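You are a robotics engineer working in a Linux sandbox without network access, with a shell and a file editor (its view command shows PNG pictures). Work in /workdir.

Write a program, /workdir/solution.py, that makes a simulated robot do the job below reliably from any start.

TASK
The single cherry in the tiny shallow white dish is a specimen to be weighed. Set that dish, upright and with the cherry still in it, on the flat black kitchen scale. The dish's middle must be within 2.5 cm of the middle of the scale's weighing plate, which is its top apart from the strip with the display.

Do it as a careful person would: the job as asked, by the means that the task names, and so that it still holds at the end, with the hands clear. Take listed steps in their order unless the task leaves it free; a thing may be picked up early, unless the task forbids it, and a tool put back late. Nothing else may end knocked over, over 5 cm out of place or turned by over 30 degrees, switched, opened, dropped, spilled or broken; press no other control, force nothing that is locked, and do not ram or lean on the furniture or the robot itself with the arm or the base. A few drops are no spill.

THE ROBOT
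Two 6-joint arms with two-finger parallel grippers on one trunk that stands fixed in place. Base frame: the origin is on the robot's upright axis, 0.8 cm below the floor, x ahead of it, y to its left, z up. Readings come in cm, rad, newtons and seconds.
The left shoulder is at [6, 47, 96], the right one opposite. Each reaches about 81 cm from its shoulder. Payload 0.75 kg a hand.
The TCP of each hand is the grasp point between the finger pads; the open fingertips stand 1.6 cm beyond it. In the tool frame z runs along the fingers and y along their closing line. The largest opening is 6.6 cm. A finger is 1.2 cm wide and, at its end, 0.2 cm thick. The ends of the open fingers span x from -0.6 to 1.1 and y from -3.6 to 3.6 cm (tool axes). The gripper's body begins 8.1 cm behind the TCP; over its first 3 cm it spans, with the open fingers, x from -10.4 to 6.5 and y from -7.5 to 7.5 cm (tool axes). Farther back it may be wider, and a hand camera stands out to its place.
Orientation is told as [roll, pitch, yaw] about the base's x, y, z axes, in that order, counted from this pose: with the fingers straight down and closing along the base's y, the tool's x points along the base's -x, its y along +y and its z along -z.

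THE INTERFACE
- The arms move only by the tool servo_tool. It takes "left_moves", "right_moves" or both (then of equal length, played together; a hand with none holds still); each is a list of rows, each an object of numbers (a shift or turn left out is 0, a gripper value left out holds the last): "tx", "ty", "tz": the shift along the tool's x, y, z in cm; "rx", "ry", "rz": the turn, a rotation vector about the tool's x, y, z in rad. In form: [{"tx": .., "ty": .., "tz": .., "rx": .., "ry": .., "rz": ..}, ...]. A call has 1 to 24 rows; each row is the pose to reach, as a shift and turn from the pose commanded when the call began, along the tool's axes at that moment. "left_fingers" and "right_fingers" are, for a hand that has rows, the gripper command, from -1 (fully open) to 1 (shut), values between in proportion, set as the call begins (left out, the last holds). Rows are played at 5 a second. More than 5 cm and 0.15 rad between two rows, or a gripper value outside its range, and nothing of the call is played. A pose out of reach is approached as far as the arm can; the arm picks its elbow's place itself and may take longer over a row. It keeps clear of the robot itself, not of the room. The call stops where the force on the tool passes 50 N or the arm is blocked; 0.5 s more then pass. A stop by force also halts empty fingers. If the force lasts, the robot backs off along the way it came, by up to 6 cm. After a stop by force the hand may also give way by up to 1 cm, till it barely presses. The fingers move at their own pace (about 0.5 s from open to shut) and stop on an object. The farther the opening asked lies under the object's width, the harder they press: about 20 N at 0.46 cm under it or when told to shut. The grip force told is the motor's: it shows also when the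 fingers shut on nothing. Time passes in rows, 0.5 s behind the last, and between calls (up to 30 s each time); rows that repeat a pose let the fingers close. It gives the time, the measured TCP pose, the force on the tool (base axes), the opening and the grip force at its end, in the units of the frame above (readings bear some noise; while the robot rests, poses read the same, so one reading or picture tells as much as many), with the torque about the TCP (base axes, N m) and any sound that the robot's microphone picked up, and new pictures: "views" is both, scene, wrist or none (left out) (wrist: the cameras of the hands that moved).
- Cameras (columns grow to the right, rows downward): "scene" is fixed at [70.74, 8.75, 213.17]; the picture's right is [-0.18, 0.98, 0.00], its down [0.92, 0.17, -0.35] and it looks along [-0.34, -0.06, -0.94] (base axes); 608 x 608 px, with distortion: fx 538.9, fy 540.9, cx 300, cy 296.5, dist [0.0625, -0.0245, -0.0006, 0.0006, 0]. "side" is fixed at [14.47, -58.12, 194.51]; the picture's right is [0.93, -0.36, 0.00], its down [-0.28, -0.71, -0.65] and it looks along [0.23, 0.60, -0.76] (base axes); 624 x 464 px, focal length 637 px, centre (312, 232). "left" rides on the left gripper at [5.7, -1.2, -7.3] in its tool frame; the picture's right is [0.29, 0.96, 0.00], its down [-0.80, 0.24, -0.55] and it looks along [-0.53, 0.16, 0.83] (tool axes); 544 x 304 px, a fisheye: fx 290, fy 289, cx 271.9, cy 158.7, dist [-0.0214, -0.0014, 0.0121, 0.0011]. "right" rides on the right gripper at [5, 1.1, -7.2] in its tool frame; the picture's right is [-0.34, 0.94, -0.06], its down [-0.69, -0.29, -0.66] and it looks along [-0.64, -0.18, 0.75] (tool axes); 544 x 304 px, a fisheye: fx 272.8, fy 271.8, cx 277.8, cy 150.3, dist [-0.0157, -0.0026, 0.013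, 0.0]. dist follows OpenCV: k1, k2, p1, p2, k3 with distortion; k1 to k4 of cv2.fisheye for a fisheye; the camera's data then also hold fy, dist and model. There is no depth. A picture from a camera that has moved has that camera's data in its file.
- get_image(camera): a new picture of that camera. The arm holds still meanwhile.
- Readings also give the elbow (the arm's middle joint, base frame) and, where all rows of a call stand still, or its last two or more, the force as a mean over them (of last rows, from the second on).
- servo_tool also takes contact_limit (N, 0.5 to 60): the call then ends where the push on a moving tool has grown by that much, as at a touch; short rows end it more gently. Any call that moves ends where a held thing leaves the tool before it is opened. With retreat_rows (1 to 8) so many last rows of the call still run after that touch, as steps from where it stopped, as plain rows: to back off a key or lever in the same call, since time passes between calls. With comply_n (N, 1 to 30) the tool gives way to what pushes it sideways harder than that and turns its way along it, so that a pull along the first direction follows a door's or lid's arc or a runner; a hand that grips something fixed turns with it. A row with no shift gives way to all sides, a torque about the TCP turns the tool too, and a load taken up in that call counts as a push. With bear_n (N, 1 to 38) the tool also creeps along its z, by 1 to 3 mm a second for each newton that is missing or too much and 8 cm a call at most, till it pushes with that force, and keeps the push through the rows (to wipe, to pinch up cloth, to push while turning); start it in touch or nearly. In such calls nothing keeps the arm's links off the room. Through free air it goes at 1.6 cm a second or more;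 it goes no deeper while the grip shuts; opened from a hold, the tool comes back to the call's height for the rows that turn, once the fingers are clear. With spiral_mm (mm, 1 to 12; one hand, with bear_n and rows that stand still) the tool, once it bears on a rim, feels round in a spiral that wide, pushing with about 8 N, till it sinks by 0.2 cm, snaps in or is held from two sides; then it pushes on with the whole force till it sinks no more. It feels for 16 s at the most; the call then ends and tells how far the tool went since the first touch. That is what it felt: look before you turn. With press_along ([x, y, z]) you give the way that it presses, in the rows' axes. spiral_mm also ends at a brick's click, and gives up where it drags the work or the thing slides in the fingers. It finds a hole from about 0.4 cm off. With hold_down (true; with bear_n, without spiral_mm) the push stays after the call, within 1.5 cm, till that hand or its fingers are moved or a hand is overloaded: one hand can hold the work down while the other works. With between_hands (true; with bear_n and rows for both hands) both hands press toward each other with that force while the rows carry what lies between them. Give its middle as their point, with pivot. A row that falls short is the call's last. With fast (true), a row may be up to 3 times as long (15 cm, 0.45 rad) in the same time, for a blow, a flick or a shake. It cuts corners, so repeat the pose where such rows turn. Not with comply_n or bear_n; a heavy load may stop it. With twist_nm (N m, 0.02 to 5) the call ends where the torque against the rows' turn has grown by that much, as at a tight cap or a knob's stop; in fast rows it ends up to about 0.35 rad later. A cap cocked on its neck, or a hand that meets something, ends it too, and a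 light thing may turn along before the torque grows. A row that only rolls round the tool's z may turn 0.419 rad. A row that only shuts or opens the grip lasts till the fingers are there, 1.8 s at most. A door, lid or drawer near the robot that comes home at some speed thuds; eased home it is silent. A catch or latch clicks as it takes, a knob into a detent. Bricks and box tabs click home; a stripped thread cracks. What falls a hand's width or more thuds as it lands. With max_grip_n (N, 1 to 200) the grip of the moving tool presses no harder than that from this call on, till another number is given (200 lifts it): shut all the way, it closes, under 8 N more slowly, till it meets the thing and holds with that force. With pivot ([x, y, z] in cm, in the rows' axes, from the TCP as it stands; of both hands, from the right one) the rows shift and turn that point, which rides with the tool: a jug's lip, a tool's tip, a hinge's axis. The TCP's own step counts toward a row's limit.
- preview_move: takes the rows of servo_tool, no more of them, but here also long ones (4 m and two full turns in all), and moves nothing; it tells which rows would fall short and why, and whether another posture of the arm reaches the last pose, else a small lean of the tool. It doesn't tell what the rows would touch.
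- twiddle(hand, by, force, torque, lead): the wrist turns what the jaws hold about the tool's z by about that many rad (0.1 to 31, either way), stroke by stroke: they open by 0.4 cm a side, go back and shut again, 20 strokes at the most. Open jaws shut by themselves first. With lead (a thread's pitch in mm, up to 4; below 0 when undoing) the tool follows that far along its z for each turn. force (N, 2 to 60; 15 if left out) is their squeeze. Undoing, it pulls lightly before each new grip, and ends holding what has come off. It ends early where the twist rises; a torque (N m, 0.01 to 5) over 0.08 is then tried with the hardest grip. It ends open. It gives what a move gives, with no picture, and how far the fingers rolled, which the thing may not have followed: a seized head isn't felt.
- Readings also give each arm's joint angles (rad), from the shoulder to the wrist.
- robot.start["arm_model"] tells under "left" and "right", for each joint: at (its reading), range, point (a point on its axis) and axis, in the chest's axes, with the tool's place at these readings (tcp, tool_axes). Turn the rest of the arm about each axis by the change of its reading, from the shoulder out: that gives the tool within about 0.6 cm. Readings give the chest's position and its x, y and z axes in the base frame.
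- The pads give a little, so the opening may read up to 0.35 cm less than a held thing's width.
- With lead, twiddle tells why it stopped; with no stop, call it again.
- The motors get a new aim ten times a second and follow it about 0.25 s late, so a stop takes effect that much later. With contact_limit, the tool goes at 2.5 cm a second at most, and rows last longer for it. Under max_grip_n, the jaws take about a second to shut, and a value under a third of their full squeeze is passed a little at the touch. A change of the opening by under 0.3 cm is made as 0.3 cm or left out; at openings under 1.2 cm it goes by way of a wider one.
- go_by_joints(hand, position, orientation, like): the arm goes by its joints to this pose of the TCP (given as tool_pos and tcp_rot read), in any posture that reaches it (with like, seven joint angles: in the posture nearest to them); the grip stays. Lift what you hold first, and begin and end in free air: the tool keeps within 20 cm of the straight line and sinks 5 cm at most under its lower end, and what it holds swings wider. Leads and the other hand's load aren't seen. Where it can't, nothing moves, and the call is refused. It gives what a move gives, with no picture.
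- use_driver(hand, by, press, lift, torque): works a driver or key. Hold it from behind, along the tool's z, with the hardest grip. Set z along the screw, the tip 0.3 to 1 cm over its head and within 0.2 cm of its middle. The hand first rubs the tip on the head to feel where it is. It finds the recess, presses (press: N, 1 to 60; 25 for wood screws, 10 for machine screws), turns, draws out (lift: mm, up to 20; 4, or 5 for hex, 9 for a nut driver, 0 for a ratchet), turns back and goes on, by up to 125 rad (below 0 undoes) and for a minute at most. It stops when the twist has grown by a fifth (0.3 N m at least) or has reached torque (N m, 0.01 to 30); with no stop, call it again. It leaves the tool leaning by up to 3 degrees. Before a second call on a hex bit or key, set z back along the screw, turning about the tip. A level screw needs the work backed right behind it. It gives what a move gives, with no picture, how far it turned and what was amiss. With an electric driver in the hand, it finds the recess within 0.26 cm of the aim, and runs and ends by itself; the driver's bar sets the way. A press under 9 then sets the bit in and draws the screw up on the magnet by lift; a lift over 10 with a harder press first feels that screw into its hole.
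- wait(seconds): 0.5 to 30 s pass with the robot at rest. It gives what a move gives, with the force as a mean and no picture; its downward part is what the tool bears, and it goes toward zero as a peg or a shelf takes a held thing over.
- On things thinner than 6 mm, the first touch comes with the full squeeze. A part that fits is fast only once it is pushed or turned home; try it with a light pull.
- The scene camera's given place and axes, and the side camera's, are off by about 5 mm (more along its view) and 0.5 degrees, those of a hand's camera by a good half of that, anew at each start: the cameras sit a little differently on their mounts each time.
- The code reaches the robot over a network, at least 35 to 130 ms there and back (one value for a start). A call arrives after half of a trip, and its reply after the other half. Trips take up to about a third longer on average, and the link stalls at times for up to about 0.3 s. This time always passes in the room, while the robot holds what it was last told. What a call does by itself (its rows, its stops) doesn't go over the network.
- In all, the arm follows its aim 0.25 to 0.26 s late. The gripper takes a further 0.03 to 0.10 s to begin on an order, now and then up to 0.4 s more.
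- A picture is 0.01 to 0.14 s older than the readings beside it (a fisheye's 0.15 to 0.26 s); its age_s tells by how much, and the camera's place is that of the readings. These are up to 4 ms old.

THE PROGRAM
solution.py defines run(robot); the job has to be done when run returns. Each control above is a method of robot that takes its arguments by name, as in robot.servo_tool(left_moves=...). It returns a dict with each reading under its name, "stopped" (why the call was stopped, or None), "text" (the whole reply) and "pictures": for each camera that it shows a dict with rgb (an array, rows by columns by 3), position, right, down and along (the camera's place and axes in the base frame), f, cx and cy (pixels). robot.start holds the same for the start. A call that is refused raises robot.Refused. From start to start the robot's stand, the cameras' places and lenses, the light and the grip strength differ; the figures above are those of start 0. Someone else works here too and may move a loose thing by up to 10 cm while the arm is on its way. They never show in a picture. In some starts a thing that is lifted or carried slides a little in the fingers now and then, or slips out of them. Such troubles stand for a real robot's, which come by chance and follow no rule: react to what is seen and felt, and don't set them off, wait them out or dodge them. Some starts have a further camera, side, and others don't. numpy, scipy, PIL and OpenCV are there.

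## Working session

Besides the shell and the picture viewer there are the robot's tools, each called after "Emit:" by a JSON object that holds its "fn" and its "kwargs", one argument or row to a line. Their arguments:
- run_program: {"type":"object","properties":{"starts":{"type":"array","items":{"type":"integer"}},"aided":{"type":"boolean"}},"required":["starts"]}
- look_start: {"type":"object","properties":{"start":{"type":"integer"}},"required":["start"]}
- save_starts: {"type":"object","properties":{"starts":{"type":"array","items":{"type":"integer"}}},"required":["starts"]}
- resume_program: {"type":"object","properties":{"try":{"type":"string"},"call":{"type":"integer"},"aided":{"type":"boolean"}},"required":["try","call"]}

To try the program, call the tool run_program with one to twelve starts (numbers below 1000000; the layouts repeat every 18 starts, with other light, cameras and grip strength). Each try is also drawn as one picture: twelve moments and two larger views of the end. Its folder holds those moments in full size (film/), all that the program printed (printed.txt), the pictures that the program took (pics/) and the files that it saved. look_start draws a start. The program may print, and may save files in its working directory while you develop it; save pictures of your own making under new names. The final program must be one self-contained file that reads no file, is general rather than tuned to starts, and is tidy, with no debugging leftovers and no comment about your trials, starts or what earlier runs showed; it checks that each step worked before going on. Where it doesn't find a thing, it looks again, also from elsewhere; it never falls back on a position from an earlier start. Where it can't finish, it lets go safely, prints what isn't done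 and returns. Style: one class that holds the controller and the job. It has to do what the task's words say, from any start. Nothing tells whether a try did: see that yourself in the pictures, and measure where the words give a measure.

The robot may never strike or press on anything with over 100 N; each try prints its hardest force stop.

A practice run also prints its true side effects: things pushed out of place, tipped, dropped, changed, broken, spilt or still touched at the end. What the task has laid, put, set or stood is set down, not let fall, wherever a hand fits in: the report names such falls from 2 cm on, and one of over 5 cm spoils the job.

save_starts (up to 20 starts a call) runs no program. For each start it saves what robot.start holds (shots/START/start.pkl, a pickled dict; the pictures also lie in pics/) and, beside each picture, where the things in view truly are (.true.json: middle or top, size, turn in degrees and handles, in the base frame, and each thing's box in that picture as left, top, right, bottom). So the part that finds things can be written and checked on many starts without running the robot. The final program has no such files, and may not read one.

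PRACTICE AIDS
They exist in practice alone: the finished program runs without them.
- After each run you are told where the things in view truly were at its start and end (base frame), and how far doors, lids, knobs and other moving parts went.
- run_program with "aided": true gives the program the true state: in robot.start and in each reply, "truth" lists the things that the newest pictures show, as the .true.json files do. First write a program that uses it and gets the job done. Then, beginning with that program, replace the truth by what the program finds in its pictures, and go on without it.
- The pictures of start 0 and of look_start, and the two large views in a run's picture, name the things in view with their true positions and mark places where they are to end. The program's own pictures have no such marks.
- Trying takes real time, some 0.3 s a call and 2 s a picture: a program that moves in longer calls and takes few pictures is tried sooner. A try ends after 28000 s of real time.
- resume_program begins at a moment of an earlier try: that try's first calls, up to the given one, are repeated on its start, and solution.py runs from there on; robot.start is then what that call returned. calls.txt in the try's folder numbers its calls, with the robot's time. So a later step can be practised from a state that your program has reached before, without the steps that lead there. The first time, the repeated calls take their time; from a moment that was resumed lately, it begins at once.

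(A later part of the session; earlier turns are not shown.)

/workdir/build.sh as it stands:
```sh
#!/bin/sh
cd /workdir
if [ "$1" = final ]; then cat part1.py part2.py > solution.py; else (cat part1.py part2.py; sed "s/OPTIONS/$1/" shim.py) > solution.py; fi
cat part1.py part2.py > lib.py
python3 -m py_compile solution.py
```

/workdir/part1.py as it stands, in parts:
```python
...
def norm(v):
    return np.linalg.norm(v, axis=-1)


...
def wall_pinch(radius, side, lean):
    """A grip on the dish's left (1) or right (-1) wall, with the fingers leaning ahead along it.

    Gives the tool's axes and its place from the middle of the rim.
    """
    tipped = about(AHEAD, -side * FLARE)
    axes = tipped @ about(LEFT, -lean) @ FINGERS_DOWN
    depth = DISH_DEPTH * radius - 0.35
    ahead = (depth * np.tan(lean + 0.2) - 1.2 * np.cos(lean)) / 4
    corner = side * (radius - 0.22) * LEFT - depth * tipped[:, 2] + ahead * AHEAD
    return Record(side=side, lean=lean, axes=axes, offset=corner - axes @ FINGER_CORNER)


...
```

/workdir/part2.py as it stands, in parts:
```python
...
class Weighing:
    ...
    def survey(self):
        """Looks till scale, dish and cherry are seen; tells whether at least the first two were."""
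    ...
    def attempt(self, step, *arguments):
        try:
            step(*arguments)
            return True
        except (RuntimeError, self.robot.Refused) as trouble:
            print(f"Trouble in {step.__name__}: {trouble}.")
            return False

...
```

```bash
cd /workdir && cat part2.py; diff part2.py part2_v12.py; diff part1.py part1_v12.py
```

```text
# ---------------------------------------------------------------- controller and job

class Weighing:
    """Drives one arm at a time, self.arm.

    Places are kept as the surveying camera sees them. Each arm's shift and skew, which its own
    camera measures on the dish, turn its readings into that frame.
    """

    def __init__(self, robot):
        self.robot, self.now = robot, robot.start
        self.cameras = [name for name in ("scene", "side") if name in robot.start["pictures"]]
        self.camera = self.scale = self.dish = self.stray = None
        self.bowls = self.spots = self.held = None
        self.arms = []
        for hand in SHOULDERS:
            self.arm = Record(hand=hand, shift=np.zeros(3), skew=np.eye(3), drag=np.zeros(6))
            (place, axes), pic = self.pose(), robot.start["pictures"][hand]
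            self.arm.aim, self.arm.opening = self.joints(), WIDE_OPEN
            self.arm.eye = (pic["position"] - place) @ axes
            self.arm.gaze = unit(pic["along"] - 0.25 * pic["down"]) @ axes
            self.arms.append(self.arm)

    # ------------------------------------------------------------ readings

    def reading(self, name):
        return np.array(self.now[f"{self.arm.hand}_{name}"])

    def pose(self):
        axes = Rotation.from_euler("xyz", self.reading("tcp_rot")).as_matrix() @ FINGERS_DOWN
        return self.reading("tool_pos") + self.arm.shift, axes @ self.arm.skew

    def joints_for(self, place, axes, longest=LONGEST_STRETCH):
        """Joint angles for a pose; one that is out of reach is drawn in at its height."""
        place, axes = place - self.arm.shift, axes @ self.arm.skew.T
        wrist = place - HAND * axes[:, 2] - SHOULDERS[self.arm.hand]
        excess = norm(wrist[:2]) - np.sqrt(max(longest ** 2 - wrist[2] ** 2, 1))
        return arm_joints(self.arm.hand, place - max(excess, 0) * heading(bearing(wrist)), axes)

    def joints(self):
        return self.joints_for(*self.pose(), np.inf)

    def holding(self, least=0.1, most=WIDE_OPEN):
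        return self.arm.opening == SHUT and least < self.reading("opening") < most

    def picture(self, camera):
        self.now = {**self.now, **self.robot.get_image(camera=camera)}
        pic = dict(self.now["pictures"][camera])
        if camera == self.arm.hand:
            place, axes = self.pose()
            skew = axes @ self.arm.skew @ axes.T
            pic["position"] = place + skew @ (pic["position"] + self.arm.shift - place)
            pic.update({name: skew @ pic[name] for name in ("right", "down", "along")})
        return pic

    # ------------------------------------------------------------ moves

    def play(self, path, opening=None):
        """Plays a path of joint angles, cut into rows and calls of the allowed size."""
        arm, last = self.arm, self.joints()
        aims, fingers = [arm.aim], {}
        for joints in [*path, path[-1]]:
            arm.drag = np.clip(arm.drag + (joints - last) / 0.002, -1, 1)
            aim, last = joints + lead(joints, arm.drag), joints
            step = tool_step(arm.hand, aims[-1], aim)
            count = int(max(norm(step[:3]) / 4.5, norm(step[3:]) / 0.135)) + 1
            aims.extend(np.linspace(aims[-1], aim, count + 1)[1:])
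        if opening is not None:
            squeeze = LIGHT_GRIP if SHUT in (arm.opening, opening) else FULL_GRIP
            fingers = {f"{arm.hand}_fingers": 1 - 2 * opening / WIDE_OPEN, "max_grip_n": squeeze}
            arm.opening = opening
        for first in range(1, len(aims), 24):
            batch = aims[first:first + 24]
            rows = [dict(zip(ROW_KEYS, tool_step(arm.hand, arm.aim, aim).tolist()))
                    for aim in batch]
            self.now = self.robot.servo_tool(**{f"{arm.hand}_moves": rows}, **fingers)
            arm.aim = batch[-1]
            if self.now["stopped"]:
                arm.aim, arm.drag = self.joints(), np.zeros(6)
                raise RuntimeError(f"the arm was stopped ({self.now['stopped']})")

    def trim(self):
        """After a move through free air: makes up for most of what the arm fell short."""
        joints = self.joints()
        change = 0.7 * (joints + lead(joints, self.arm.drag) - self.arm.aim)
        self.arm.aim = self.arm.aim + change
        return change

    def swing_to(self, joints, opening=None):
        start = self.joints()
        change = abs(joints - start).max()
        if change > 0.05 or opening is not None:
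            self.play(start + np.outer(eased(int(change / 0.09) + 3), joints - start), opening)
            if abs(self.joints() - joints).max() > 0.25:
                raise RuntimeError("the arm did not get where it should")
            self.trim()

    def fold(self, swing=None):
        self.swing_to(np.r_[self.joints()[0], FOLDED])
        if swing is not None:
            self.swing_to(np.r_[swing, FOLDED])

    def slide(self, place, axes, pace=1.2, opening=None):
        """Goes in a straight line, about pace cm a row; tells by how much the hand is off."""
        start, start_axes = self.pose()
        twist = turn_vector(axes @ start_axes.T)
        count = min(int(max(norm(place - start), 15 * norm(twist)) / pace) + 2, 21)
        path = [self.joints_for(start + part * (place - start), turn(part * twist) @ start_axes)
                for part in eased(count)]
        self.play(path, opening)
        return self.reading("tool_pos") - tool_pose(self.arm.hand, path[-1])[0]

    def reach(self, place, axes, within=0.3, tries=3, **how):
        """Slides to a pose and trims. Where that doesn't help, as in a touch, it is undone."""
        trimmed = np.zeros(6)
        for _ in range(tries):
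            miss = norm(self.slide(place, axes, **how))
            if miss > 3:
                break
            trimmed += self.trim()
            if miss < within:
                return
        self.arm.aim = self.arm.aim - trimmed
        if miss > within + 0.6:
            raise RuntimeError("the hand did not get where it should")

    def set_fingers(self, opening):
        self.play([self.joints()] * (12 if opening == SHUT else 3), opening)

    # ------------------------------------------------------------ looking

    def viewpoints(self):
        """Names cameras to look with, moving the arms aside and about as the search goes on."""
        yield from self.cameras
        aside = {hand: -1.2 * np.sign(shoulder[1]) for hand, shoulder in SHOULDERS.items()}
        for self.arm in self.arms:
            self.attempt(self.fold, aside[self.arm.hand])
        yield from self.cameras
        for self.arm in self.arms:
            for part in (0.7, 0.2, -0.3):
                joints = np.r_[part * aside[self.arm.hand], LOOKOUT]
                if self.attempt(self.swing_to, joints, WIDE_OPEN):
                    yield self.arm.hand
            self.attempt(self.fold, aside[self.arm.hand])

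    def survey(self):
        """Looks till scale, dish and cherry are seen; tells whether at least the first two were."""
        seen = False
        for camera in self.viewpoints():
            pic, stray = self.picture(camera), None
            scale = find_scale(pic)
            if not scale and camera == self.camera and self.scale_in_place(pic) > 0.85:
                scale = self.scale
            dish = scale and find_dish(pic, scale)
            if not dish:
                continue
            if dish.cherry is None and camera in self.cameras:
                stray = find_stray(pic, self.robot.start["pictures"][camera], scale)
            complete = dish.cherry is not None or stray is not None
            if complete or not seen:
                seen = True
                self.camera, self.scale, self.dish, self.stray = camera, scale, dish, stray
                self.bowls, self.spots = find_bowls(pic, scale), free_spots(pic, dish, scale)
            if complete:
                break
        return seen

    def scale_in_place(self, pic):
        """How well the picture shows the display or the logo where the scale was last seen."""
        return scale_matcher(pic, self.scale.middle)(self.scale).max()

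    def scale_moved(self, pic):
        elsewhere = self.scale_in_place(pic) < 0.7 and find_scale(pic)
        return elsewhere and norm((elsewhere.middle - self.scale.middle)[:2]) > 1

    def look_closely(self, guess, spread, depth, tilt):
        """The dish by the hand's camera, or None. A cut-off outline tells no distance or tilt."""
        for _ in range(2):
            pic = self.picture(self.arm.hand)
            in_view = np.mean(dish_edges(pic, guess).pixels[:, 1] > 0)
            whole = in_view > 0.8
            seen = fit_dish(pic, guess, spread, depth * whole, tilt * whole)
            if seen.quality > 0.45 * max(in_view, 0.7):
                return seen
        return None

    def note_posture(self):
        """Tells from close by whether a dish beside the scale stands level or leans on it."""
        lying = list(postures(self.dish.rim, self.dish.radius, self.scale))
        if len(lying) > 1:
            pic = self.picture(self.arm.hand)
            seen = max((fit_dish(pic, guess, 4.5, 4.5, 0.13) for guess in lying),
                       key=lambda fit: fit.quality)
            lying.sort(key=lambda guess: norm(guess.axis - seen.axis))
        self.dish.rim, self.dish.axis = lying[0].rim, lying[0].axis

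    def calibrate(self, spread, tilt):
        """Measures the hand's pose against the dish, which is level unless it lies on an edge."""
        seen, (place, axes) = self.look_closely(self.dish, spread, spread, tilt), self.pose()
        if seen is None:
            raise RuntimeError("the hand's camera does not show the dish where it was")
        level = self.dish.axis[2] > 0.99
        fix = turn(-lean_of(seen.axis) * level)
        self.arm.skew = self.arm.skew @ axes.T @ fix @ axes
        self.arm.shift = self.arm.shift + self.dish.rim - place - fix @ (seen.rim - place)
        self.dish.axis = fix @ seen.axis

    def carried(self):
        place, axes = self.pose()
        return Record(rim=place + axes @ self.held.rim, axis=axes @ self.held.axis,
                      radius=self.dish.radius)

    def note_hold(self, dish):
        place, axes = self.pose()
        self.held = Record(rim=(dish.rim - place) @ axes, axis=dish.axis @ axes)

    def check_hold(self):
        if not self.holding(most=1.2):
            raise RuntimeError("the dish is not between the fingers")
        self.note_hold(self.look_closely(self.carried(), 1.8, 1.3, 0.12) or self.carried())

    # ------------------------------------------------------------ planning

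    def clearance(self, points):
        """Distance from the table, the scale and the bowls."""
        scale = self.scale
        height = points[..., 2] - scale.middle[2]
        gaps = [height + SCALE_THICKNESS * scale.size,
                np.maximum(height, outside_scale(points, scale))]
        gaps += [np.maximum(points[..., 2] - rim[2], norm((points - rim)[..., :2]) - radius) - 1
                 for rim, radius in self.bowls]
        return np.min(gaps, 0)

    def effort(self, arm, grip, places):
        """How awkward a grip is at the dish and at further places, for a fan of headings each."""
        fan, places = steps(1.0, 0.125), np.vstack([self.dish.rim, places])
        headings = bearing(places - SHOULDERS[arm.hand])[:, None] + fan
        balls = np.vstack([HAND_BALLS, [*(arm.eye - 0.7 * arm.gaze), 1.2]])
        balls = np.vstack([balls - [0, 0, back, 0] for back in (0, 5, 10)])
        local = grip.offset + np.vstack([-HAND * arm.skew[2], balls[:, :3]]) @ grip.axes.T
        points = local @ about(UP, -headings)
        points[0] = points[0] @ turn(-lean_of(self.dish.axis))
        points += places[:, None, None]
        stretch = norm(points[..., 0, :] - arm.shift - SHOULDERS[arm.hand] + UP)
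        gap = (self.clearance(points[..., 1:, :]) - balls[:, 3]).min(-1)
        cost = (0.1 * np.maximum(stretch - 56, 0) ** 2 + 2 * np.maximum(1.5 - gap, 0) ** 2
                + 20 * np.maximum(stretch - LONGEST_STRETCH, 0) + 20 * np.maximum(0.3 - gap, 0)
                + 2 * fan ** 2 + 6 * (grip.lean - 0.5) ** 2 + 0.7 * (grip.side * arm.eye[1] < 0))
        if self.dish.cherry is not None:
            crowding = heading(headings[0] + grip.side * np.pi / 2) @ self.dish.cherry
            cost[0] += 4 * np.maximum(crowding, 0) ** 2
        return cost.min(1), headings[np.arange(len(places)), cost.argmin(1)]

    def choose(self, grips, places, detours=0.0, favoured=None):
        """The easiest arm, grip and headings that serve both the dish and the first place.

        Any further places are stops on the way there, each at the cost of its detour.
        """
        options = list(itertools.product(self.arms, grips))
        costs, headings = map(np.array, zip(*[self.effort(*option, places) for option in options]))
        onward = np.r_[0, detours + (costs[:, 2:] + costs[:, 1:2]).min(0)]
        total = costs[:, :1] + costs[:, 1:] + onward
        total -= [[2.0 * (arm is favoured)] for arm, _ in options]
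        option, goal = np.unravel_index(total.argmin(), total.shape)
        arm, grip = options[option]
        return Record(arm=arm, grip=grip, goal=places[goal], cost=total.min(),
                      at_dish=headings[option, 0], at_goal=headings[option, goal + 1])

    def plan(self, favoured=None):
        """Chooses how the dish is taken and where its rim goes: over the plate, or on the way."""
        (spots, spare), radius = self.spots, self.dish.radius
        grips = [wall_pinch(radius, side, lean) for side in (1, -1) for lean in LEANS]
        rims = np.vstack([self.scale.middle, spots]) + DISH_HEIGHT * radius * UP
        direct = self.choose(grips, rims[:1], favoured=favoured)
        if direct.cost < RELAY_COST:
            return direct
        return self.choose(grips, rims, RELAY_COST + 3 / spare, favoured)

    # ------------------------------------------------------------ the job

    def grip_pose(self, plan):
        frame = turn(lean_of(self.dish.axis)) @ about(UP, plan.at_dish)
        return self.dish.rim + frame @ plan.grip.offset, frame @ plan.grip.axes

    def face_dish(self, plan):
        """Points the hand's camera at the dish from a safe distance."""
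        if plan.cost > HIGHEST_COST:
            raise RuntimeError("no arm gets there")
        for self.arm in self.arms:
            self.fold()
        self.arm = plan.arm
        self.arm.shift, self.arm.skew = np.zeros(3), np.eye(3)
        focus = self.arm.eye + 21 * self.arm.gaze
        axes = self.grip_pose(plan)[1] @ turn(-lean_of(unit(focus + HAND * UP)))
        joints = self.joints_for(self.dish.rim - axes @ focus, axes)
        self.fold(joints[0])
        self.swing_to(joints, WIDE_OPEN)
        if self.camera in self.cameras:
            pic = self.picture(self.camera)
            offset = offset_of(pic, self.dish)
            if self.scale_moved(pic) or (offset is not None and norm(offset) > 0.9):
                raise RuntimeError("the dish or the scale has been moved")
        self.note_posture()
        self.calibrate(4.5, 0.13)

    def stand_off(self, plan, height, opening=None):
        """Lines the hand up over its grip: from afar along the fingers, from near straight up."""
        afar = height > 1
        for _ in range(4):
            place, axes = self.grip_pose(plan)
            way = axes[:, 2] if afar else self.dish.axis
            back = height * way / (way @ self.dish.axis)
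            self.reach(place + back, axes, opening=opening)
            self.calibrate(1 + 0.3 * height, 0.13 * afar)
            miss = norm(self.pose()[0] - self.grip_pose(plan)[0] - back)
            if miss < 0.4:
                return
            if miss > 1 + height:
                break
        raise RuntimeError("the fingers did not come in line with the dish")

    def take(self, plan):
        """Sets the fingers astride the dish's wall, under the eye of the camera, and shuts them.

        The last bit goes straight down, so that a finger that meets the rim doesn't drag the dish.
        """
        self.stand_off(plan, 3.4, AJAR)
        self.stand_off(plan, 0.8)
        self.reach(*self.grip_pose(plan), within=0.25, tries=2)
        self.set_fingers(SHUT)
        self.note_hold(self.dish)
        self.check_hold()

    def bring(self, rim, plan, direction, **how):
        """Levels the held dish and brings it to a place, higher by as much as it still slants."""
        axes = about(UP, direction) @ plan.grip.axes
        slant = lean_of(axes @ self.held.axis)
        axes = turn(-unit(slant) * min(norm(slant), 0.12)) @ axes
        rim = rim + DISH_FOOT * self.dish.radius * norm((axes @ self.held.axis)[:2]) * UP
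        self.reach(rim - axes @ self.held.rim, axes, **how)
        self.check_hold()

    def carry(self, plan):
        """Carries the dish, just high enough to clear the scale, to a little above its goal."""
        height = self.scale.middle[2] + DISH_HEIGHT * self.dish.radius + 1.8
        over_home = np.r_[self.dish.rim[:2], height]
        self.bring(over_home, plan, plan.at_dish, within=0.5, pace=0.8)
        self.bring(np.r_[plan.goal[:2], height], plan, plan.at_goal, within=0.6)
        if self.camera in self.cameras:
            pic = self.picture(self.camera)
            if self.scale_moved(pic):
                self.bring(over_home, plan, plan.at_dish, within=0.6)
                raise RuntimeError("the scale has been moved")
            offset = offset_of(pic, self.carried())
            if offset is not None:
                self.arm.shift = self.arm.shift + offset
        self.bring(plan.goal + 0.6 * UP, plan, plan.at_goal, within=0.4, pace=0.6)

    def transfer(self):
        self.face_dish(self.plan())
        plan = self.plan(self.arm)
        if plan.arm is self.arm:
            self.take(plan)
            self.carry(plan)

    def fetch_cherry(self):
        """Picks the stray cherry up with a light grip and holds it low over the dish's middle."""
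        plan = self.choose([fruit_pinch(lean) for lean in LEANS], [self.stray])
        self.face_dish(plan)
        self.stand_off(plan, 6, 4.2)
        cherry, frame = self.stray, about(UP, plan.at_goal)
        offset, axes = frame @ plan.grip.offset, frame @ plan.grip.axes
        for height in (8, 4, 2):
            self.reach(cherry + offset + height * axes[:, 2] / axes[2, 2], axes)
            pic = self.picture(self.arm.hand)
            cherry = fit_cherry(pic, cherry, CHERRY_RADIUS * self.scale.size)
            if cherry is None:
                raise RuntimeError("the hand's camera does not show the cherry where it was")
        self.reach(cherry + offset, axes)
        self.set_fingers(SHUT)
        over_dish, dish_axes = self.grip_pose(plan)
        for pose in ((np.r_[(cherry + offset)[:2], over_dish[2] + 2], axes),
                     (over_dish + 2 * UP, dish_axes), (over_dish, dish_axes)):
            if not self.holding(1.5, 3.0):
                raise RuntimeError("the cherry is not between the fingers")
            self.reach(*pose)

    def set_down(self):
        """Lowers the hand until it stays behind its command, as its load has come to stand."""
        place, axes = self.pose()
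        for depth in np.arange(0.5, 8, 0.5):
            if not self.holding() or self.slide(place - depth * UP, axes)[2] > 0.55:
                return
        raise RuntimeError("nothing was felt under the load")

    def withdraw(self):
        """Opens the fingers a little, draws them out in their own plane and folds the arm."""
        if self.arm.opening == SHUT:
            self.set_fingers(float(np.clip(self.reading("opening") + 0.8, 1.5, WIDE_OPEN)))
        place, axes = self.pose()
        if place[2] < self.scale.middle[2] + 8:
            place = place + 4 * unit(UP - axes[2, 1] * axes[:, 1] - axes[:, 2])
            self.reach(place, axes, within=1.0, pace=0.8)
            self.reach(place - 8 * axes[:, 2] + 2 * UP, axes, within=2.0, pace=2.0)
        self.fold()

    def attempt(self, step, *arguments):
        try:
            step(*arguments)
            return True
        except (RuntimeError, self.robot.Refused) as trouble:
            print(f"Trouble in {step.__name__}: {trouble}.")
            return False

    def work(self):
        """Looks, does what is still to do and looks again; gives the outcome in words."""
        for rounds_left in reversed(range(9)):
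            if not self.survey():
                return "Not done: the scale and the dish are not to be seen."
            miss = norm((self.dish.rim - self.scale.middle)[:2])
            if not rounds_left or (miss < 1.7 and self.stray is None):
                break
            self.attempt(self.transfer if self.stray is None else self.fetch_cherry)
            self.attempt(self.set_down)
            if not self.attempt(self.withdraw):
                self.attempt(self.withdraw)
        filled = self.dish.cherry is not None
        return (f"{'Done' if filled and miss < 2.5 else 'Not done'}: the dish is {miss:.1f} cm "
                f"from the middle of the plate, {'with' if filled else 'without'} its cherry.")


def run(robot):
    print(Weighing(robot).work())
```

```bash
cd /workdir && python3 - <<'E'
s=open('part1.py').read()
s=s.replace("1.2 * np.cos(lean)) / 4","1.2 * np.cos(lean)) / 3")
open('part1.py','w').write(s)
s=open('part2.py').read()
s=s.replace('''        for rounds_left in reversed(range(9)):
            if not self.survey():
                return "Not done: the scale and the dish are not to be seen."
            miss = norm((self.dish.rim - self.scale.middle)[:2])
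            if not rounds_left or (miss < 1.7 and self.stray is None):
                break
            self.attempt(self.transfer if self.stray is None else self.fetch_cherry)
''','''        tries_left = {self.transfer: 8, self.fetch_cherry: 3}
        while True:
            if not self.survey():
                return "Not done: the scale and the dish are not to be seen."
            miss = norm((self.dish.rim - self.scale.middle)[:2])
            step = self.transfer if self.stray is None else self.fetch_cherry
            if not tries_left[step] or (miss < 1.7 and self.stray is None):
                break
            tries_left[step] -= 1
            self.attempt(step)
''')
open('part2.py','w').write(s)
E
./build.sh final && awk 'length>100' solution.py; cp part1.py part1_v13.py; cp part2.py part2_v13.py; tail -32 solution.py; wc solution.py
```

```text
        self.fold()

    def attempt(self, step, *arguments):
        try:
            step(*arguments)
            return True
        except (RuntimeError, self.robot.Refused) as trouble:
            print(f"Trouble in {step.__name__}: {trouble}.")
            return False

    def work(self):
        """Looks, does what is still to do and looks again; gives the outcome in words."""
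        tries_left = {self.transfer: 8, self.fetch_cherry: 3}
        while True:
            if not self.survey():
                return "Not done: the scale and the dish are not to be seen."
            miss = norm((self.dish.rim - self.scale.middle)[:2])
            step = self.transfer if self.stray is None else self.fetch_cherry
            if not tries_left[step] or (miss < 1.7 and self.stray is None):
                break
            tries_left[step] -= 1
            self.attempt(step)
            self.attempt(self.set_down)
            if not self.attempt(self.withdraw):
                self.attempt(self.withdraw)
        filled = self.dish.cherry is not None
        return (f"{'Done' if filled and miss < 2.5 else 'Not done'}: the dish is {miss:.1f} cm "
                f"from the middle of the plate, {'with' if filled else 'without'} its cherry.")


def run(robot):
    print(Weighing(robot).work())
  976  5712 46821 solution.py
```

Emit:
{"fn": "run_program", "kwargs": {
  "starts": [200,201,202,203,204,205,206,207,208,209,210,211]
}}

```text
start 200: the program ran to its end; ended at 113 s after 52 calls; force stops 0; side effects: none; picture: runs/022_start200/film.png
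truly, at the start (base frame, cm): salt dish middle [53.3, 2.5, 103.5], turned 78.0 degrees; kitchen scale pan top [52.8, 19.3, 104.1], turned -134.0 degrees; kitchen scale tare button middle [41.2, 22.6, 104.3], slid to -0.0 (shut 0.0, open 0.2); postcard middle [55.9, 34.9, 102.3], turned -44.0 degrees; postcard middle [62.6, 40.4, 108.1], turned -44.0 degrees; postcard middle [63.4, 41.2, 108.1], turned -44.0 degrees; postcard middle [64.3, 42.1, 108.1], turned -44.0 degrees; postcard rack middle [63.5, 41.3, 106.3], turned -134.0 degrees; kitchen scale middle [51.5, 20.6, 103.2], turned -134.0 degrees; memo pencil middle [65.9, 57.9, 128.4], turned -162.0 degrees; seed booklet cover middle [70.5, 45.8, 108.8], turned to 0.0 degrees (shut 0.0, open 175.0); seed booklet middle [71.0, 45.5, 108.8], turned -134.0 degrees; receipt book cover middle [72.5, 43.9, 109.4], turned to -0.0 degrees (shut 0.0, open 175.0); receipt book middle [72.9, 43.6, 109.5], turned -134.0 degrees
truly, at the end (base frame, cm): salt dish middle [53.0, 19.5, 105.3], turned 94.0 degrees; kitchen scale pan top [52.8, 19.3, 104.1], turned -134.0 degrees; kitchen scale tare button middle [41.2, 22.6, 104.3], slid to -0.0 (shut 0.0, open 0.2); kitchen scale middle [51.5, 20.6, 103.2], turned -134.0 degrees; cherry middle [52.9, 20.1, 105.7], turned -118.0 degrees; postcard middle [55.9, 34.9, 102.3], turned -44.0 degrees; postcard middle [62.6, 40.4, 108.1], turned -44.0 degrees
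truly, parts that move: kitchen scale tare button slides from 0 (shut) to 2 (open) mm: -0 at the start, -0 to -0 on the way, -0 at the end; seed booklet cover turns from 0 (shut) to 175 (open) degrees: 0 at the start, 0 to 0 on the way, 0 at the end; receipt book cover turns from 0 (shut) to 175 (open) degrees: -0 at the start, -0 to -0 on the way, -0 at the end; sideboard cutlery drawer slides from 0 (shut) to 310 (open) mm: 0 at the start, 0 to 0 on the way, 0 at the end
Trouble in transfer: the arm was stopped (stopped in row 9 (left hand): the held thing left the tool; the commanded pose is now the measured one).
Done: the dish is 0.2 cm from the middle of the plate, with its cherry.

start 201: the program ran to its end; ended at 62 s after 34 calls; force stops 0; side effects: none; picture: runs/022_start201/film.png
truly, at the start (base frame, cm): salt dish middle [55.7, 42.7, 103.7], turned 121.0 degrees; kitchen scale pan top [44.0, 54.6, 104.4], turned -91.0 degrees; kitchen scale tare button middle [33.2, 49.2, 104.5], slid to -0.0 (shut 0.0, open 0.2); kitchen scale middle [42.1, 54.6, 103.4], turned -91.0 degrees; cherry middle [55.7, 42.7, 104.0], turned -91.0 degrees; postcard middle [35.7, 68.1, 102.5], turned -1.0 degrees
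truly, at the end (base frame, cm): salt dish middle [44.3, 54.3, 105.5], turned 126.0 degrees; kitchen scale pan top [44.0, 54.6, 104.4], turned -91.0 degrees; kitchen scale tare button middle [33.2, 49.2, 104.5], slid to -0.0 (shut 0.0, open 0.2); cherry middle [43.8, 54.1, 105.9], turned -75.0 degrees; kitchen scale middle [42.1, 54.6, 103.4], turned -91.0 degrees; postcard middle [35.7, 68.1, 102.5], turned -1.0 degrees; postcard middle [36.9, 76.6, 108.3], turned -1.0 degrees; postcard middle [36.9, 77.8, 108.3], turned -1.0 degrees; postcard middle [36.9, 79.1, 108.3], turned -1.0 degrees; postcard rack middle [36.9, 77.9, 106.5], turned -91.0 degrees
truly, parts that move: kitchen scale tare button slides from 0 (shut) to 2 (open) mm: -0 at the start, -0 to -0 on the way, -0 at the end; sideboard cutlery drawer slides from 0 (shut) to 308 (open) mm: 0 at the start, 0 to 0 on the way, 0 at the end
Done: the dish is 0.6 cm from the middle of the plate, with its cherry.

start 202: the program ran to its end; ended at 103 s after 50 calls; force stops 0; side effects: none; picture: runs/022_start202/film.png
truly, at the start (base frame, cm): salt dish middle [55.9, 4.5, 104.2], turned 79.0 degrees; kitchen scale pan top [55.2, 21.1, 104.9], turned -133.0 degrees; kitchen scale tare button middle [43.6, 24.3, 105.0], slid to -0.0 (shut 0.0, open 0.2); postcard middle [58.2, 36.7, 103.1], turned -43.0 degrees; postcard middle [64.7, 42.2, 108.8], turned -43.0 degrees; kitchen scale middle [53.9, 22.4, 104.0], turned -133.0 degrees; postcard middle [65.6, 43.1, 108.8], turned -43.0 degrees; postcard middle [66.4, 44.0, 108.8], turned -43.0 degrees; postcard rack middle [65.6, 43.1, 107.0], turned -133.0 degrees; seed booklet cover middle [72.6, 47.7, 109.5], turned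 to 0.0 degrees (shut 0.0, open 175.0); seed booklet middle [73.0, 47.4, 109.5], turned -133.0 degrees; receipt book cover middle [74.6, 45.8, 110.1], turned to -0.0 degrees (shut 0.0, open 175.0)
truly, at the end (base frame, cm): salt dish middle [55.1, 21.3, 106.1], turned 97.0 degrees; kitchen scale pan top [55.2, 21.1, 104.9], turned -133.0 degrees; kitchen scale tare button middle [43.6, 24.3, 105.0], slid to -0.0 (shut 0.0, open 0.2); kitchen scale middle [53.9, 22.4, 104.0], turned -133.0 degrees; cherry middle [56.6, 21.6, 106.3], turned -127.0 degrees; postcard middle [58.2, 36.7, 103.1], turned -43.0 degrees
truly, parts that move: kitchen scale tare button slides from 0 (shut) to 2 (open) mm: -0 at the start, -0 to -0 on the way, -0 at the end; seed booklet cover turns from 0 (shut) to 175 (open) degrees: 0 at the start, 0 to 0 on the way, 0 at the end; receipt book cover turns from 0 (shut) to 175 (open) degrees: -0 at the start, -0 to -0 on the way, -0 at the end; sideboard cutlery drawer slides from 0 (shut) to 308 (open) mm: 0 at the start, 0 to 0 on the way, 0 at the end
Trouble in transfer: the arm was stopped (stopped in row 13 (left hand): the held thing left the tool; the commanded pose is now the measured one).
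Done: the dish is 0.2 cm from the middle of the plate, with its cherry.

start 203: the program ran to its end; ended at 111 s after 56 calls; force stops 0; side effects: none; picture: runs/022_start203/film.png
truly, at the start (base frame, cm): salt dish middle [46.4, 66.0, 107.0], turned 119.0 degrees; kitchen scale pan top [34.8, 78.5, 107.7], turned -93.0 degrees; kitchen scale tare button middle [23.6, 73.2, 107.8], slid to -0.0 (shut 0.0, open 0.2); kitchen scale middle [32.9, 78.6, 106.7], turned -93.0 degrees; postcard middle [26.7, 92.5, 105.8], turned -3.0 degrees; postcard middle [28.2, 101.1, 111.7], turned -3.0 degrees; cherry middle [46.4, 66.0, 107.3], turned -93.0 degrees; postcard middle [28.2, 102.4, 111.7], turned -3.0 degrees; postcard rack middle [28.2, 102.4, 109.8], turned -93.0 degrees; postcard middle [28.3, 103.7, 111.7], turned -3.0 degrees; strawberry middle [54.9, 78.5, 108.2], turned 134.0 degrees; seed booklet middle [31.1, 110.7, 112.4], turned -93.0 degrees; receipt book cover middle [33.4, 110.5, 113.0], turned to -0.0 degrees (shut 0.0, open 175.0); strawberry middle [56.7, 76.6, 107.8], turned -15.0 degrees; strawberry middle [56.2, 80.6, 107.7], turned 4.0 degrees; receipt book middle [33.9, 110.6, 113.1], turned -93.0 degrees
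truly, at the end (base frame, cm): salt dish middle [34.9, 78.6, 108.9], turned 114.0 degrees; kitchen scale pan top [34.8, 78.5, 107.7], turned -93.0 degrees; kitchen scale tare button middle [23.6, 73.2, 107.8], slid to -0.0 (shut 0.0, open 0.2); cherry middle [34.2, 77.2, 109.2], turned -101.0 degrees; kitchen scale middle [32.9, 78.6, 106.7], turned -93.0 degrees; strawberry middle [54.9, 78.5, 108.2], turned 134.0 degrees; strawberry middle [56.7, 76.6, 107.8], turned -15.0 degrees; postcard middle [26.7, 92.5, 105.8], turned -3.0 degrees; strawberry middle [58.9, 75.1, 108.5], turned 72.0 degrees; strawberry middle [64.4, 63.9, 109.1], turned 151.0 degrees; strawberry middle [56.2, 80.6, 107.7], turned 4.0 degrees; dessert bowl middle [58.4, 78.8, 108.9], turned 142.0 degrees; strawberry middle [58.4, 78.6, 107.7], turned 69.0 degrees; strawberry middle [64.9, 66.2, 107.8], turned -121.0 degrees; strawberry middle [60.6, 77.0, 107.9], turned 162.0 degrees; strawberry middle [65.4, 68.7, 108.6], turned -166.0 degrees
truly, parts that move: kitchen scale tare button slides from 0 (shut) to 2 (open) mm: -0 at the start, -0 to -0 on the way, -0 at the end; receipt book cover turns from 0 (shut) to 175 (open) degrees: -0 at the start, -0 to -0 on the way, -0 at the end
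Trouble in transfer: the arm was stopped (stopped in row 10 (left hand): the held thing left the tool; the commanded pose is now the measured one).
Done: the dish is 0.1 cm from the middle of the plate, with its cherry.

start 204: the program ran to its end; ended at 130 s after 61 calls; force stops 0; side effects: none; picture: runs/022_start204/film.png
truly, at the start (base frame, cm): salt dish middle [62.7, -4.6, 96.9], turned 78.0 degrees; kitchen scale pan top [62.2, 11.0, 97.6], turned -134.0 degrees; kitchen scale tare button middle [51.3, 14.1, 97.7], slid to -0.0 (shut 0.0, open 0.2); kitchen scale middle [60.9, 12.2, 96.7], turned -134.0 degrees
truly, at the end (base frame, cm): salt dish middle [62.5, 11.2, 98.7], turned 91.0 degrees; kitchen scale pan top [62.2, 11.0, 97.6], turned -134.0 degrees; kitchen scale tare button middle [51.3, 14.1, 97.7], slid to -0.0 (shut 0.0, open 0.2)
truly, parts that move: kitchen scale tare button slides from 0 (shut) to 2 (open) mm: -0 at the start, -0 to -0 on the way, -0 at the end; sideboard cutlery drawer slides from 0 (shut) to 289 (open) mm: 0 at the start, 0 to 0 on the way, 0 at the end
Done: the dish is 0.3 cm from the middle of the plate, with its cherry.

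start 205: the program ran to its end; ended at 66 s after 32 calls; force stops 0; side effects: none; picture: runs/022_start205/film.png
truly, at the start (base frame, cm): salt dish middle [37.9, -13.5, 95.7], turned 26.0 degrees; kitchen scale pan top [49.9, -3.6, 96.3], turned 174.0 degrees; cherry middle [37.9, -13.5, 96.0], turned 174.0 degrees; strawberry middle [35.1, -29.7, 97.6], turned 58.0 degrees; strawberry middle [37.2, -30.3, 96.5], turned 145.0 degrees; strawberry middle [34.5, -32.0, 96.5], turned 7.0 degrees; strawberry middle [39.4, -30.9, 97.2], turned 100.0 degrees; dessert bowl middle [36.8, -32.7, 97.4], turned 117.0 degrees; strawberry middle [37.0, -32.7, 97.1], turned 96.0 degrees; strawberry middle [34.2, -34.4, 97.5], turned 7.0 degrees; strawberry middle [46.9, -22.8, 96.9], turned 76.0 degrees; strawberry middle [39.1, -33.2, 96.4], turned -83.0 degrees; strawberry middle [46.4, -25.2, 96.4], turned -74.0 degrees; strawberry middle [46.3, -27.5, 97.2], turned 14.0 degrees; strawberry middle [36.4, -35.0, 96.4], turned -83.0 degrees; kitchen scale tare button middle [45.7, 6.8, 96.4], slid to -0.0 (shut 0.0, open 0.2)
truly, at the end (base frame, cm): salt dish middle [50.4, -3.5, 97.4], turned 34.0 degrees; kitchen scale pan top [49.9, -3.6, 96.3], turned 174.0 degrees; strawberry middle [35.1, -29.7, 97.6], turned 58.0 degrees; strawberry middle [34.2, -34.4, 97.5], turned 7.0 degrees; strawberry middle [34.5, -32.0, 96.5], turned 7.0 degrees; dessert bowl middle [36.8, -32.7, 97.4], turned 117.0 degrees; strawberry middle [37.0, -32.7, 97.1], turned 96.0 degrees; strawberry middle [37.2, -30.3, 96.5], turned 145.0 degrees; strawberry middle [36.4, -35.0, 96.4], turned -83.0 degrees; strawberry middle [38.5, -35.2, 97.3], turned -129.0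 degrees; strawberry middle [39.4, -30.9, 97.2], turned 100.0 degrees; strawberry middle [39.1, -33.2, 96.4], turned -83.0 degrees; half baguette middle [46.9, -46.0, 107.2]; strawberry middle [46.3, -27.5, 97.2], turned 14.0 degrees; strawberry middle [46.4, -25.2, 96.4], turned -74.0 degrees; strawberry middle [46.9, -22.8, 96.9], turned 76.0 degrees
truly, parts that move: kitchen scale tare button slides from 0 (shut) to 2 (open) mm: -0 at the start, -0 to -0 on the way, -0 at the end
Done: the dish is 0.5 cm from the middle of the plate, with its cherry.

start 206: the program ran to its end; ended at 61 s after 29 calls; force stops 0; side effects: none; picture: runs/022_start206/film.png
truly, at the start (base frame, cm): salt dish middle [43.2, 4.5, 108.1], turned 27.0 degrees; kitchen scale pan top [56.4, 15.9, 108.8], turned 175.0 degrees; postcard middle [41.3, -62.6, 106.9], turned -115.0 degrees; russet apple middle [51.3, -37.1, 110.4], turned 156.0 degrees; half baguette middle [55.8, -39.3, 120.9]; glass fruit bowl middle [55.8, -37.5, 112.8], turned 54.0 degrees; russet apple middle [57.6, -41.3, 110.5], turned 85.0 degrees; half baguette middle [54.1, -31.7, 121.2]; kitchen scale tare button middle [51.5, 27.5, 108.9], slid to -0.0 (shut 0.0, open 0.2); half baguette middle [56.0, -35.5, 125.9]; strawberry middle [39.6, -19.1, 110.1], turned 8.0 degrees; strawberry middle [42.0, -19.6, 108.9], turned -82.0 degrees; strawberry middle [44.4, -19.8, 109.8], turned -128.0 degrees; russet apple middle [58.3, -33.8, 110.6], turned -148.0 degrees; meringue middle [41.1, -75.9, 109.0], turned 47.0 degrees; sideboard linen drawer middle [42.7, -62.6, 90.1], slid to 5.31 (shut 0.0, open 32.1)
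truly, at the end (base frame, cm): salt dish middle [57.0, 16.0, 110.0], turned 30.0 degrees; kitchen scale pan top [56.4, 15.9, 108.8], turned 175.0 degrees; postcard middle [41.3, -62.6, 106.9], turned -115.0 degrees; russet apple middle [51.3, -37.1, 110.4], turned 156.0 degrees; half baguette middle [55.8, -39.3, 120.9]; half baguette middle [54.1, -31.7, 121.2]; glass fruit bowl middle [55.8, -37.5, 112.8], turned 54.0 degrees; half baguette middle [56.0, -35.5, 125.9]; russet apple middle [57.6, -41.3, 110.5], turned 85.0 degrees; kitchen scale tare button middle [51.5, 27.5, 108.9], slid to -0.0 (shut 0.0, open 0.2); strawberry middle [39.6, -19.1, 110.1], turned 8.0 degrees; strawberry middle [42.0, -19.6, 108.9], turned -82.0 degrees; strawberry middle [44.4, -19.8, 109.8], turned -128.0 degrees; meringue middle [41.1, -75.9, 109.0], turned 47.0 degrees; russet apple middle [58.3, -33.8, 110.6], turned -148.0 degrees; strawberry middle [39.9, -16.4, 109.0], turned 9.0 degrees
truly, parts that move: kitchen scale tare button slides from 0 (shut) to 2 (open) mm: -0 at the start, -0 to -0 on the way, -0 at the end; sideboard linen drawer slides from 0 (shut) to 321 (open) mm: 53.1 at the start, 53.1 to 53.1 on the way, 53.1 at the end
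Done: the dish is 0.5 cm from the middle of the plate, with its cherry.

start 207: the program ran to its end; ended at 61 s after 31 calls; force stops 0; side effects: none; picture: runs/022_start207/film.png
truly, at the start (base frame, cm): salt dish middle [52.8, 45.7, 94.1], turned 123.0 degrees; kitchen scale pan top [41.8, 56.1, 94.7], turned -89.0 degrees; kitchen scale tare button middle [32.3, 50.8, 94.8], slid to -0.0 (shut 0.0, open 0.2); kitchen scale middle [40.1, 56.1, 93.9], turned -89.0 degrees; cherry middle [52.8, 45.7, 94.4], turned -89.0 degrees; postcard middle [33.9, 68.0, 93.1], turned 1.0 degrees; postcard middle [34.7, 75.7, 98.3], turned 1.0 degrees; postcard middle [34.7, 76.8, 98.3], turned 1.0 degrees; postcard middle [34.6, 77.9, 98.3], turned 1.0 degrees; strawberry middle [60.4, 57.3, 95.2], turned 140.0 degrees; postcard rack middle [34.7, 76.8, 96.6], turned -89.0 degrees; strawberry middle [62.2, 55.8, 94.8], turned -10.0 degrees; strawberry middle [61.4, 59.3, 94.7], turned 9.0 degrees; strawberry middle [64.2, 54.7, 95.5], turned 78.0 degrees; dessert bowl middle [63.5, 57.9, 95.8], turned 147.0 degrees; strawberry middle [63.5, 57.7, 94.7], turned 75.0 degrees
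truly, at the end (base frame, cm): salt dish middle [41.7, 56.4, 95.8], turned 146.0 degrees; kitchen scale pan top [41.8, 56.1, 94.7], turned -89.0 degrees; kitchen scale tare button middle [32.3, 50.8, 94.8], slid to -0.0 (shut 0.0, open 0.2); cherry middle [42.0, 56.7, 96.1], turned -84.0 degrees; kitchen scale middle [40.1, 56.1, 93.9], turned -89.0 degrees; postcard middle [33.9, 68.0, 93.1], turned 1.0 degrees; postcard middle [34.7, 75.7, 98.3], turned 1.0 degrees; postcard middle [34.7, 76.8, 98.3], turned 1.0 degrees; postcard middle [34.6, 77.9, 98.3], turned 1.0 degrees; postcard rack middle [34.7, 76.8, 96.6], turned -89.0 degrees; strawberry middle [60.4, 57.3, 95.2], turned 140.0 degrees; strawberry middle [62.2, 55.8, 94.8], turned -10.0 degrees
truly, parts that move: kitchen scale tare button slides from 0 (shut) to 2 (open) mm: -0 at the start, -0 to -0 on the way, -0 at the end; seed booklet cover turns from 0 (shut) to 175 (open) degrees: 0 at the start, 0 to 0 on the way, 0 at the end; receipt book cover turns from 0 (shut) to 175 (open) degrees: -0 at the start, -0 to -0 on the way, -0 at the end; sideboard cutlery drawer slides from 0 (shut) to 278 (open) mm: 26 at the start, 26 to 26 on the way, 26 at the end
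Done: the dish is 0.1 cm from the middle of the plate, with its cherry.

start 208: the program ran to its end; ended at 64 s after 34 calls; force stops 0; side effects: none; picture: runs/022_start208/film.png
truly, at the start (base frame, cm): salt dish middle [54.3, 0.6, 107.8], turned 76.0 degrees; kitchen scale pan top [54.6, 17.9, 108.5], turned -136.0 degrees; kitchen scale tare button middle [42.7, 21.9, 108.6], slid to -0.0 (shut 0.0, open 0.2); postcard middle [58.5, 33.9, 106.6], turned -46.0 degrees; postcard middle [65.6, 39.2, 112.6], turned -46.0 degrees; kitchen scale middle [53.2, 19.3, 107.5], turned -136.0 degrees; postcard middle [66.5, 40.1, 112.6], turned -46.0 degrees; postcard rack middle [66.5, 40.1, 110.7], turned -136.0 degrees; postcard middle [67.4, 41.0, 112.6], turned -46.0 degrees; seed booklet cover middle [74.1, 44.5, 113.3], turned to 0.0 degrees (shut 0.0, open 175.0); seed booklet middle [74.5, 44.2, 113.3], turned -136.0 degrees
truly, at the end (base frame, cm): salt dish middle [54.7, 18.0, 109.7], turned 113.0 degrees; kitchen scale pan top [54.6, 17.9, 108.5], turned -136.0 degrees; kitchen scale tare button middle [42.7, 21.9, 108.6], slid to -0.0 (shut 0.0, open 0.2); kitchen scale middle [53.2, 19.3, 107.5], turned -136.0 degrees; cherry middle [54.7, 18.0, 110.0], turned -99.0 degrees; postcard middle [58.5, 33.9, 106.6], turned -46.0 degrees
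truly, parts that move: kitchen scale tare button slides from 0 (shut) to 2 (open) mm: -0 at the start, -0 to -0 on the way, -0 at the end; seed booklet cover turns from 0 (shut) to 175 (open) degrees: 0 at the start, 0 to 0 on the way, 0 at the end
Done: the dish is 0.1 cm from the middle of the plate, with its cherry.

start 209: the program ran to its end; ended at 60 s after 32 calls; force stops 0; side effects: none; picture: runs/022_start209/film.png
truly, at the start (base frame, cm): salt dish middle [58.9, 4.5, 108.5], turned 80.0 degrees; kitchen scale pan top [57.8, 21.8, 109.2], turned -132.0 degrees; kitchen scale tare button middle [45.7, 24.9, 109.3], slid to -0.0 (shut 0.0, open 0.2); postcard middle [60.5, 38.0, 107.3], turned -42.0 degrees; kitchen scale middle [56.4, 23.1, 108.3], turned -132.0 degrees; postcard middle [67.3, 43.9, 113.3], turned -42.0 degrees; postcard middle [68.1, 44.8, 113.3], turned -42.0 degrees; postcard rack middle [68.1, 44.9, 111.4], turned -132.0 degrees; postcard middle [69.0, 45.8, 113.3], turned -42.0 degrees; fork middle [49.5, 19.4, 86.0], turned 48.0 degrees
truly, at the end (base frame, cm): salt dish middle [58.0, 22.1, 110.4], turned 105.0 degrees; kitchen scale pan top [57.8, 21.8, 109.2], turned -132.0 degrees; kitchen scale tare button middle [45.7, 24.9, 109.3], slid to -0.0 (shut 0.0, open 0.2); kitchen scale middle [56.4, 23.1, 108.3], turned -132.0 degrees; cherry middle [58.2, 22.4, 110.8], turned -106.0 degrees; postcard middle [60.5, 38.0, 107.3], turned -42.0 degrees
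truly, parts that move: kitchen scale tare button slides from 0 (shut) to 2 (open) mm: -0 at the start, -0 to -0 on the way, -0 at the end; sideboard cutlery drawer slides from 0 (shut) to 320 (open) mm: 41.5 at the start, 41.5 to 41.5 on the way, 41.5 at the end
Done: the dish is 0.2 cm from the middle of the plate, with its cherry.

start 210: the program ran to its end; ended at 61 s after 31 calls; force stops 0; side effects: none; picture: runs/022_start210/film.png
truly, at the start (base frame, cm): salt dish middle [52.0, 0.5, 105.8], turned 77.0 degrees; kitchen scale pan top [51.8, 17.5, 106.5], turned -135.0 degrees; kitchen scale tare button middle [40.1, 21.1, 106.6], slid to -0.0 (shut 0.0, open 0.2); postcard middle [55.3, 33.2, 104.6], turned -45.0 degrees; postcard middle [62.1, 38.6, 110.5], turned -45.0 degrees; postcard middle [63.0, 39.5, 110.5], turned -45.0 degrees; postcard middle [63.9, 40.4, 110.5], turned -45.0 degrees; postcard rack middle [63.0, 39.5, 108.6], turned -135.0 degrees; kitchen scale middle [50.5, 18.8, 105.5], turned -135.0 degrees; seed booklet cover middle [70.3, 44.0, 111.2], turned to 0.0 degrees (shut 0.0, open 175.0); seed booklet middle [70.7, 43.6, 111.2], turned -135.0 degrees; receipt book cover middle [72.3, 42.0, 111.8], turned to -0.0 degrees (shut 0.0, open 175.0); receipt book middle [72.7, 41.7, 111.9], turned -135.0 degrees; stamp book cover middle [74.1, 40.1, 112.5], turned to 0.0 degrees (shut 0.0, open 175.0)
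truly, at the end (base frame, cm): salt dish middle [52.0, 17.6, 107.7], turned 96.0 degrees; kitchen scale pan top [51.8, 17.5, 106.5], turned -135.0 degrees; kitchen scale tare button middle [40.1, 21.1, 106.6], slid to -0.0 (shut 0.0, open 0.2); cherry middle [50.9, 18.6, 108.0], turned -100.0 degrees; kitchen scale middle [50.5, 18.8, 105.5], turned -135.0 degrees; postcard middle [55.3, 33.2, 104.6], turned -45.0 degrees; postcard middle [62.1, 38.6, 110.5], turned -45.0 degrees; postcard middle [63.0, 39.5, 110.5], turned -45.0 degrees; postcard middle [63.9, 40.4, 110.5], turned -45.0 degrees; postcard rack middle [63.0, 39.5, 108.6], turned -135.0 degrees
truly, parts that move: kitchen scale tare button slides from 0 (shut) to 2 (open) mm: -0 at the start, -0 to -0 on the way, -0 at the end; seed booklet cover turns from 0 (shut) to 175 (open) degrees: 0 at the start, 0 to 0 on the way, 0 at the end; receipt book cover turns from 0 (shut) to 175 (open) degrees: -0 at the start, -0 to -0 on the way, -0 at the end; stamp book cover turns from 0 (shut) to 175 (open) degrees: 0 at the start, 0 to 0 on the way, 0 at the end; sideboard cutlery drawer slides from 0 (shut) to 313 (open) mm: 0 at the start, 0 to 0 on the way, 0 at the end
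Done: the dish is 0.1 cm from the middle of the plate, with its cherry.

start 211: the program ran to its end; ended at 133 s after 65 calls; force stops 0; side effects: none; picture: runs/022_start211/film.png
truly, at the start (base frame, cm): salt dish middle [62.3, -7.0, 108.2], turned 79.0 degrees; kitchen scale pan top [61.5, 10.5, 108.9], turned -133.0 degrees; kitchen scale tare button middle [49.3, 13.8, 109.1], slid to -0.0 (shut 0.0, open 0.2); postcard middle [64.5, 26.9, 107.0], turned -43.0 degrees; postcard middle [71.4, 32.7, 113.1], turned -43.0 degrees; postcard middle [72.2, 33.6, 113.1], turned -43.0 degrees; postcard rack middle [72.3, 33.6, 111.1], turned -133.0 degrees; postcard middle [73.1, 34.6, 113.1], turned -43.0 degrees
truly, at the end (base frame, cm): salt dish middle [61.2, 11.3, 110.2], turned 97.0 degrees; kitchen scale pan top [61.5, 10.5, 108.9], turned -133.0 degrees; kitchen scale tare button middle [49.3, 13.8, 109.1], slid to -0.0 (shut 0.0, open 0.2); postcard middle [64.5, 26.9, 107.0], turned -43.0 degrees; cherry middle [60.5, 12.7, 110.5], turned -95.0 degrees; kitchen scale middle [60.1, 11.8, 108.0], turned -133.0 degrees
truly, parts that move: kitchen scale tare button slides from 0 (shut) to 2 (open) mm: -0 at the start, -0 to -0 on the way, -0 at the end; sideboard cutlery drawer slides from 0 (shut) to 323 (open) mm: 0 at the start, 0 to 0 on the way, 0 at the end; seed booklet cover turns from 0 (shut) to 175 (open) degrees: 0 at the start, 0 to 0 on the way, 0 at the end; receipt book cover turns from 0 (shut) to 175 (open) degrees: -0 at the start, -0 to -0 on the way, -0 at the end
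Done: the dish is 0.8 cm from the middle of the plate, with its cherry.
```

```bash
cd /workdir && python3 ends.py 'runs/022_*' e022.png; ls runs/022_start204 runs/022_start204/film; cat ends.py
```

```text
runs/022_start204:
calls.txt
film
film.png
pics
printed.txt
solution.py

runs/022_start204/film:
00_0s.png
01_16s.png
02_27s.png
03_40s.png
04_54s.png
05_64s.png
06_75s.png
07_93s.png
08_106s.png
09_115s.png
10_130s.png
11_130s.png
import sys,glob,json,numpy as np,cv2
from PIL import Image
from lib import *
tiles=[]
for d in sorted(glob.glob(sys.argv[1])):
    f=sorted(glob.glob(d+'/pics/*_scene.png'))[-1]; j=json.load(open(f[:-3]+'json'))
    pic={k:(np.array(v) if isinstance(v,list) else v) for k,v in j.items()}; pic['rgb']=np.array(Image.open(f).convert('RGB'))
    s=find_scale(pic)
    if s is None: t=cv2.resize(pic['rgb'],(300,300))
    else:
        c=project(pic,s.middle); r=int(16*pixels_per_cm(pic,s.middle))
        t=cv2.resize(cv2.getRectSubPix(pic['rgb'],(2*r,2*r),tuple(map(float,c))),(300,300),interpolation=cv2.INTER_CUBIC)
    cv2.putText(t,d.split('start')[-1],(5,20),0,0.7,(0,255,0),2); tiles.append(t)
while len(tiles)%4: tiles.append(0*tiles[0])
Image.fromarray(np.vstack([np.hstack(tiles[i:i+4]) for i in range(0,len(tiles),4)])).save(sys.argv[2])
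```

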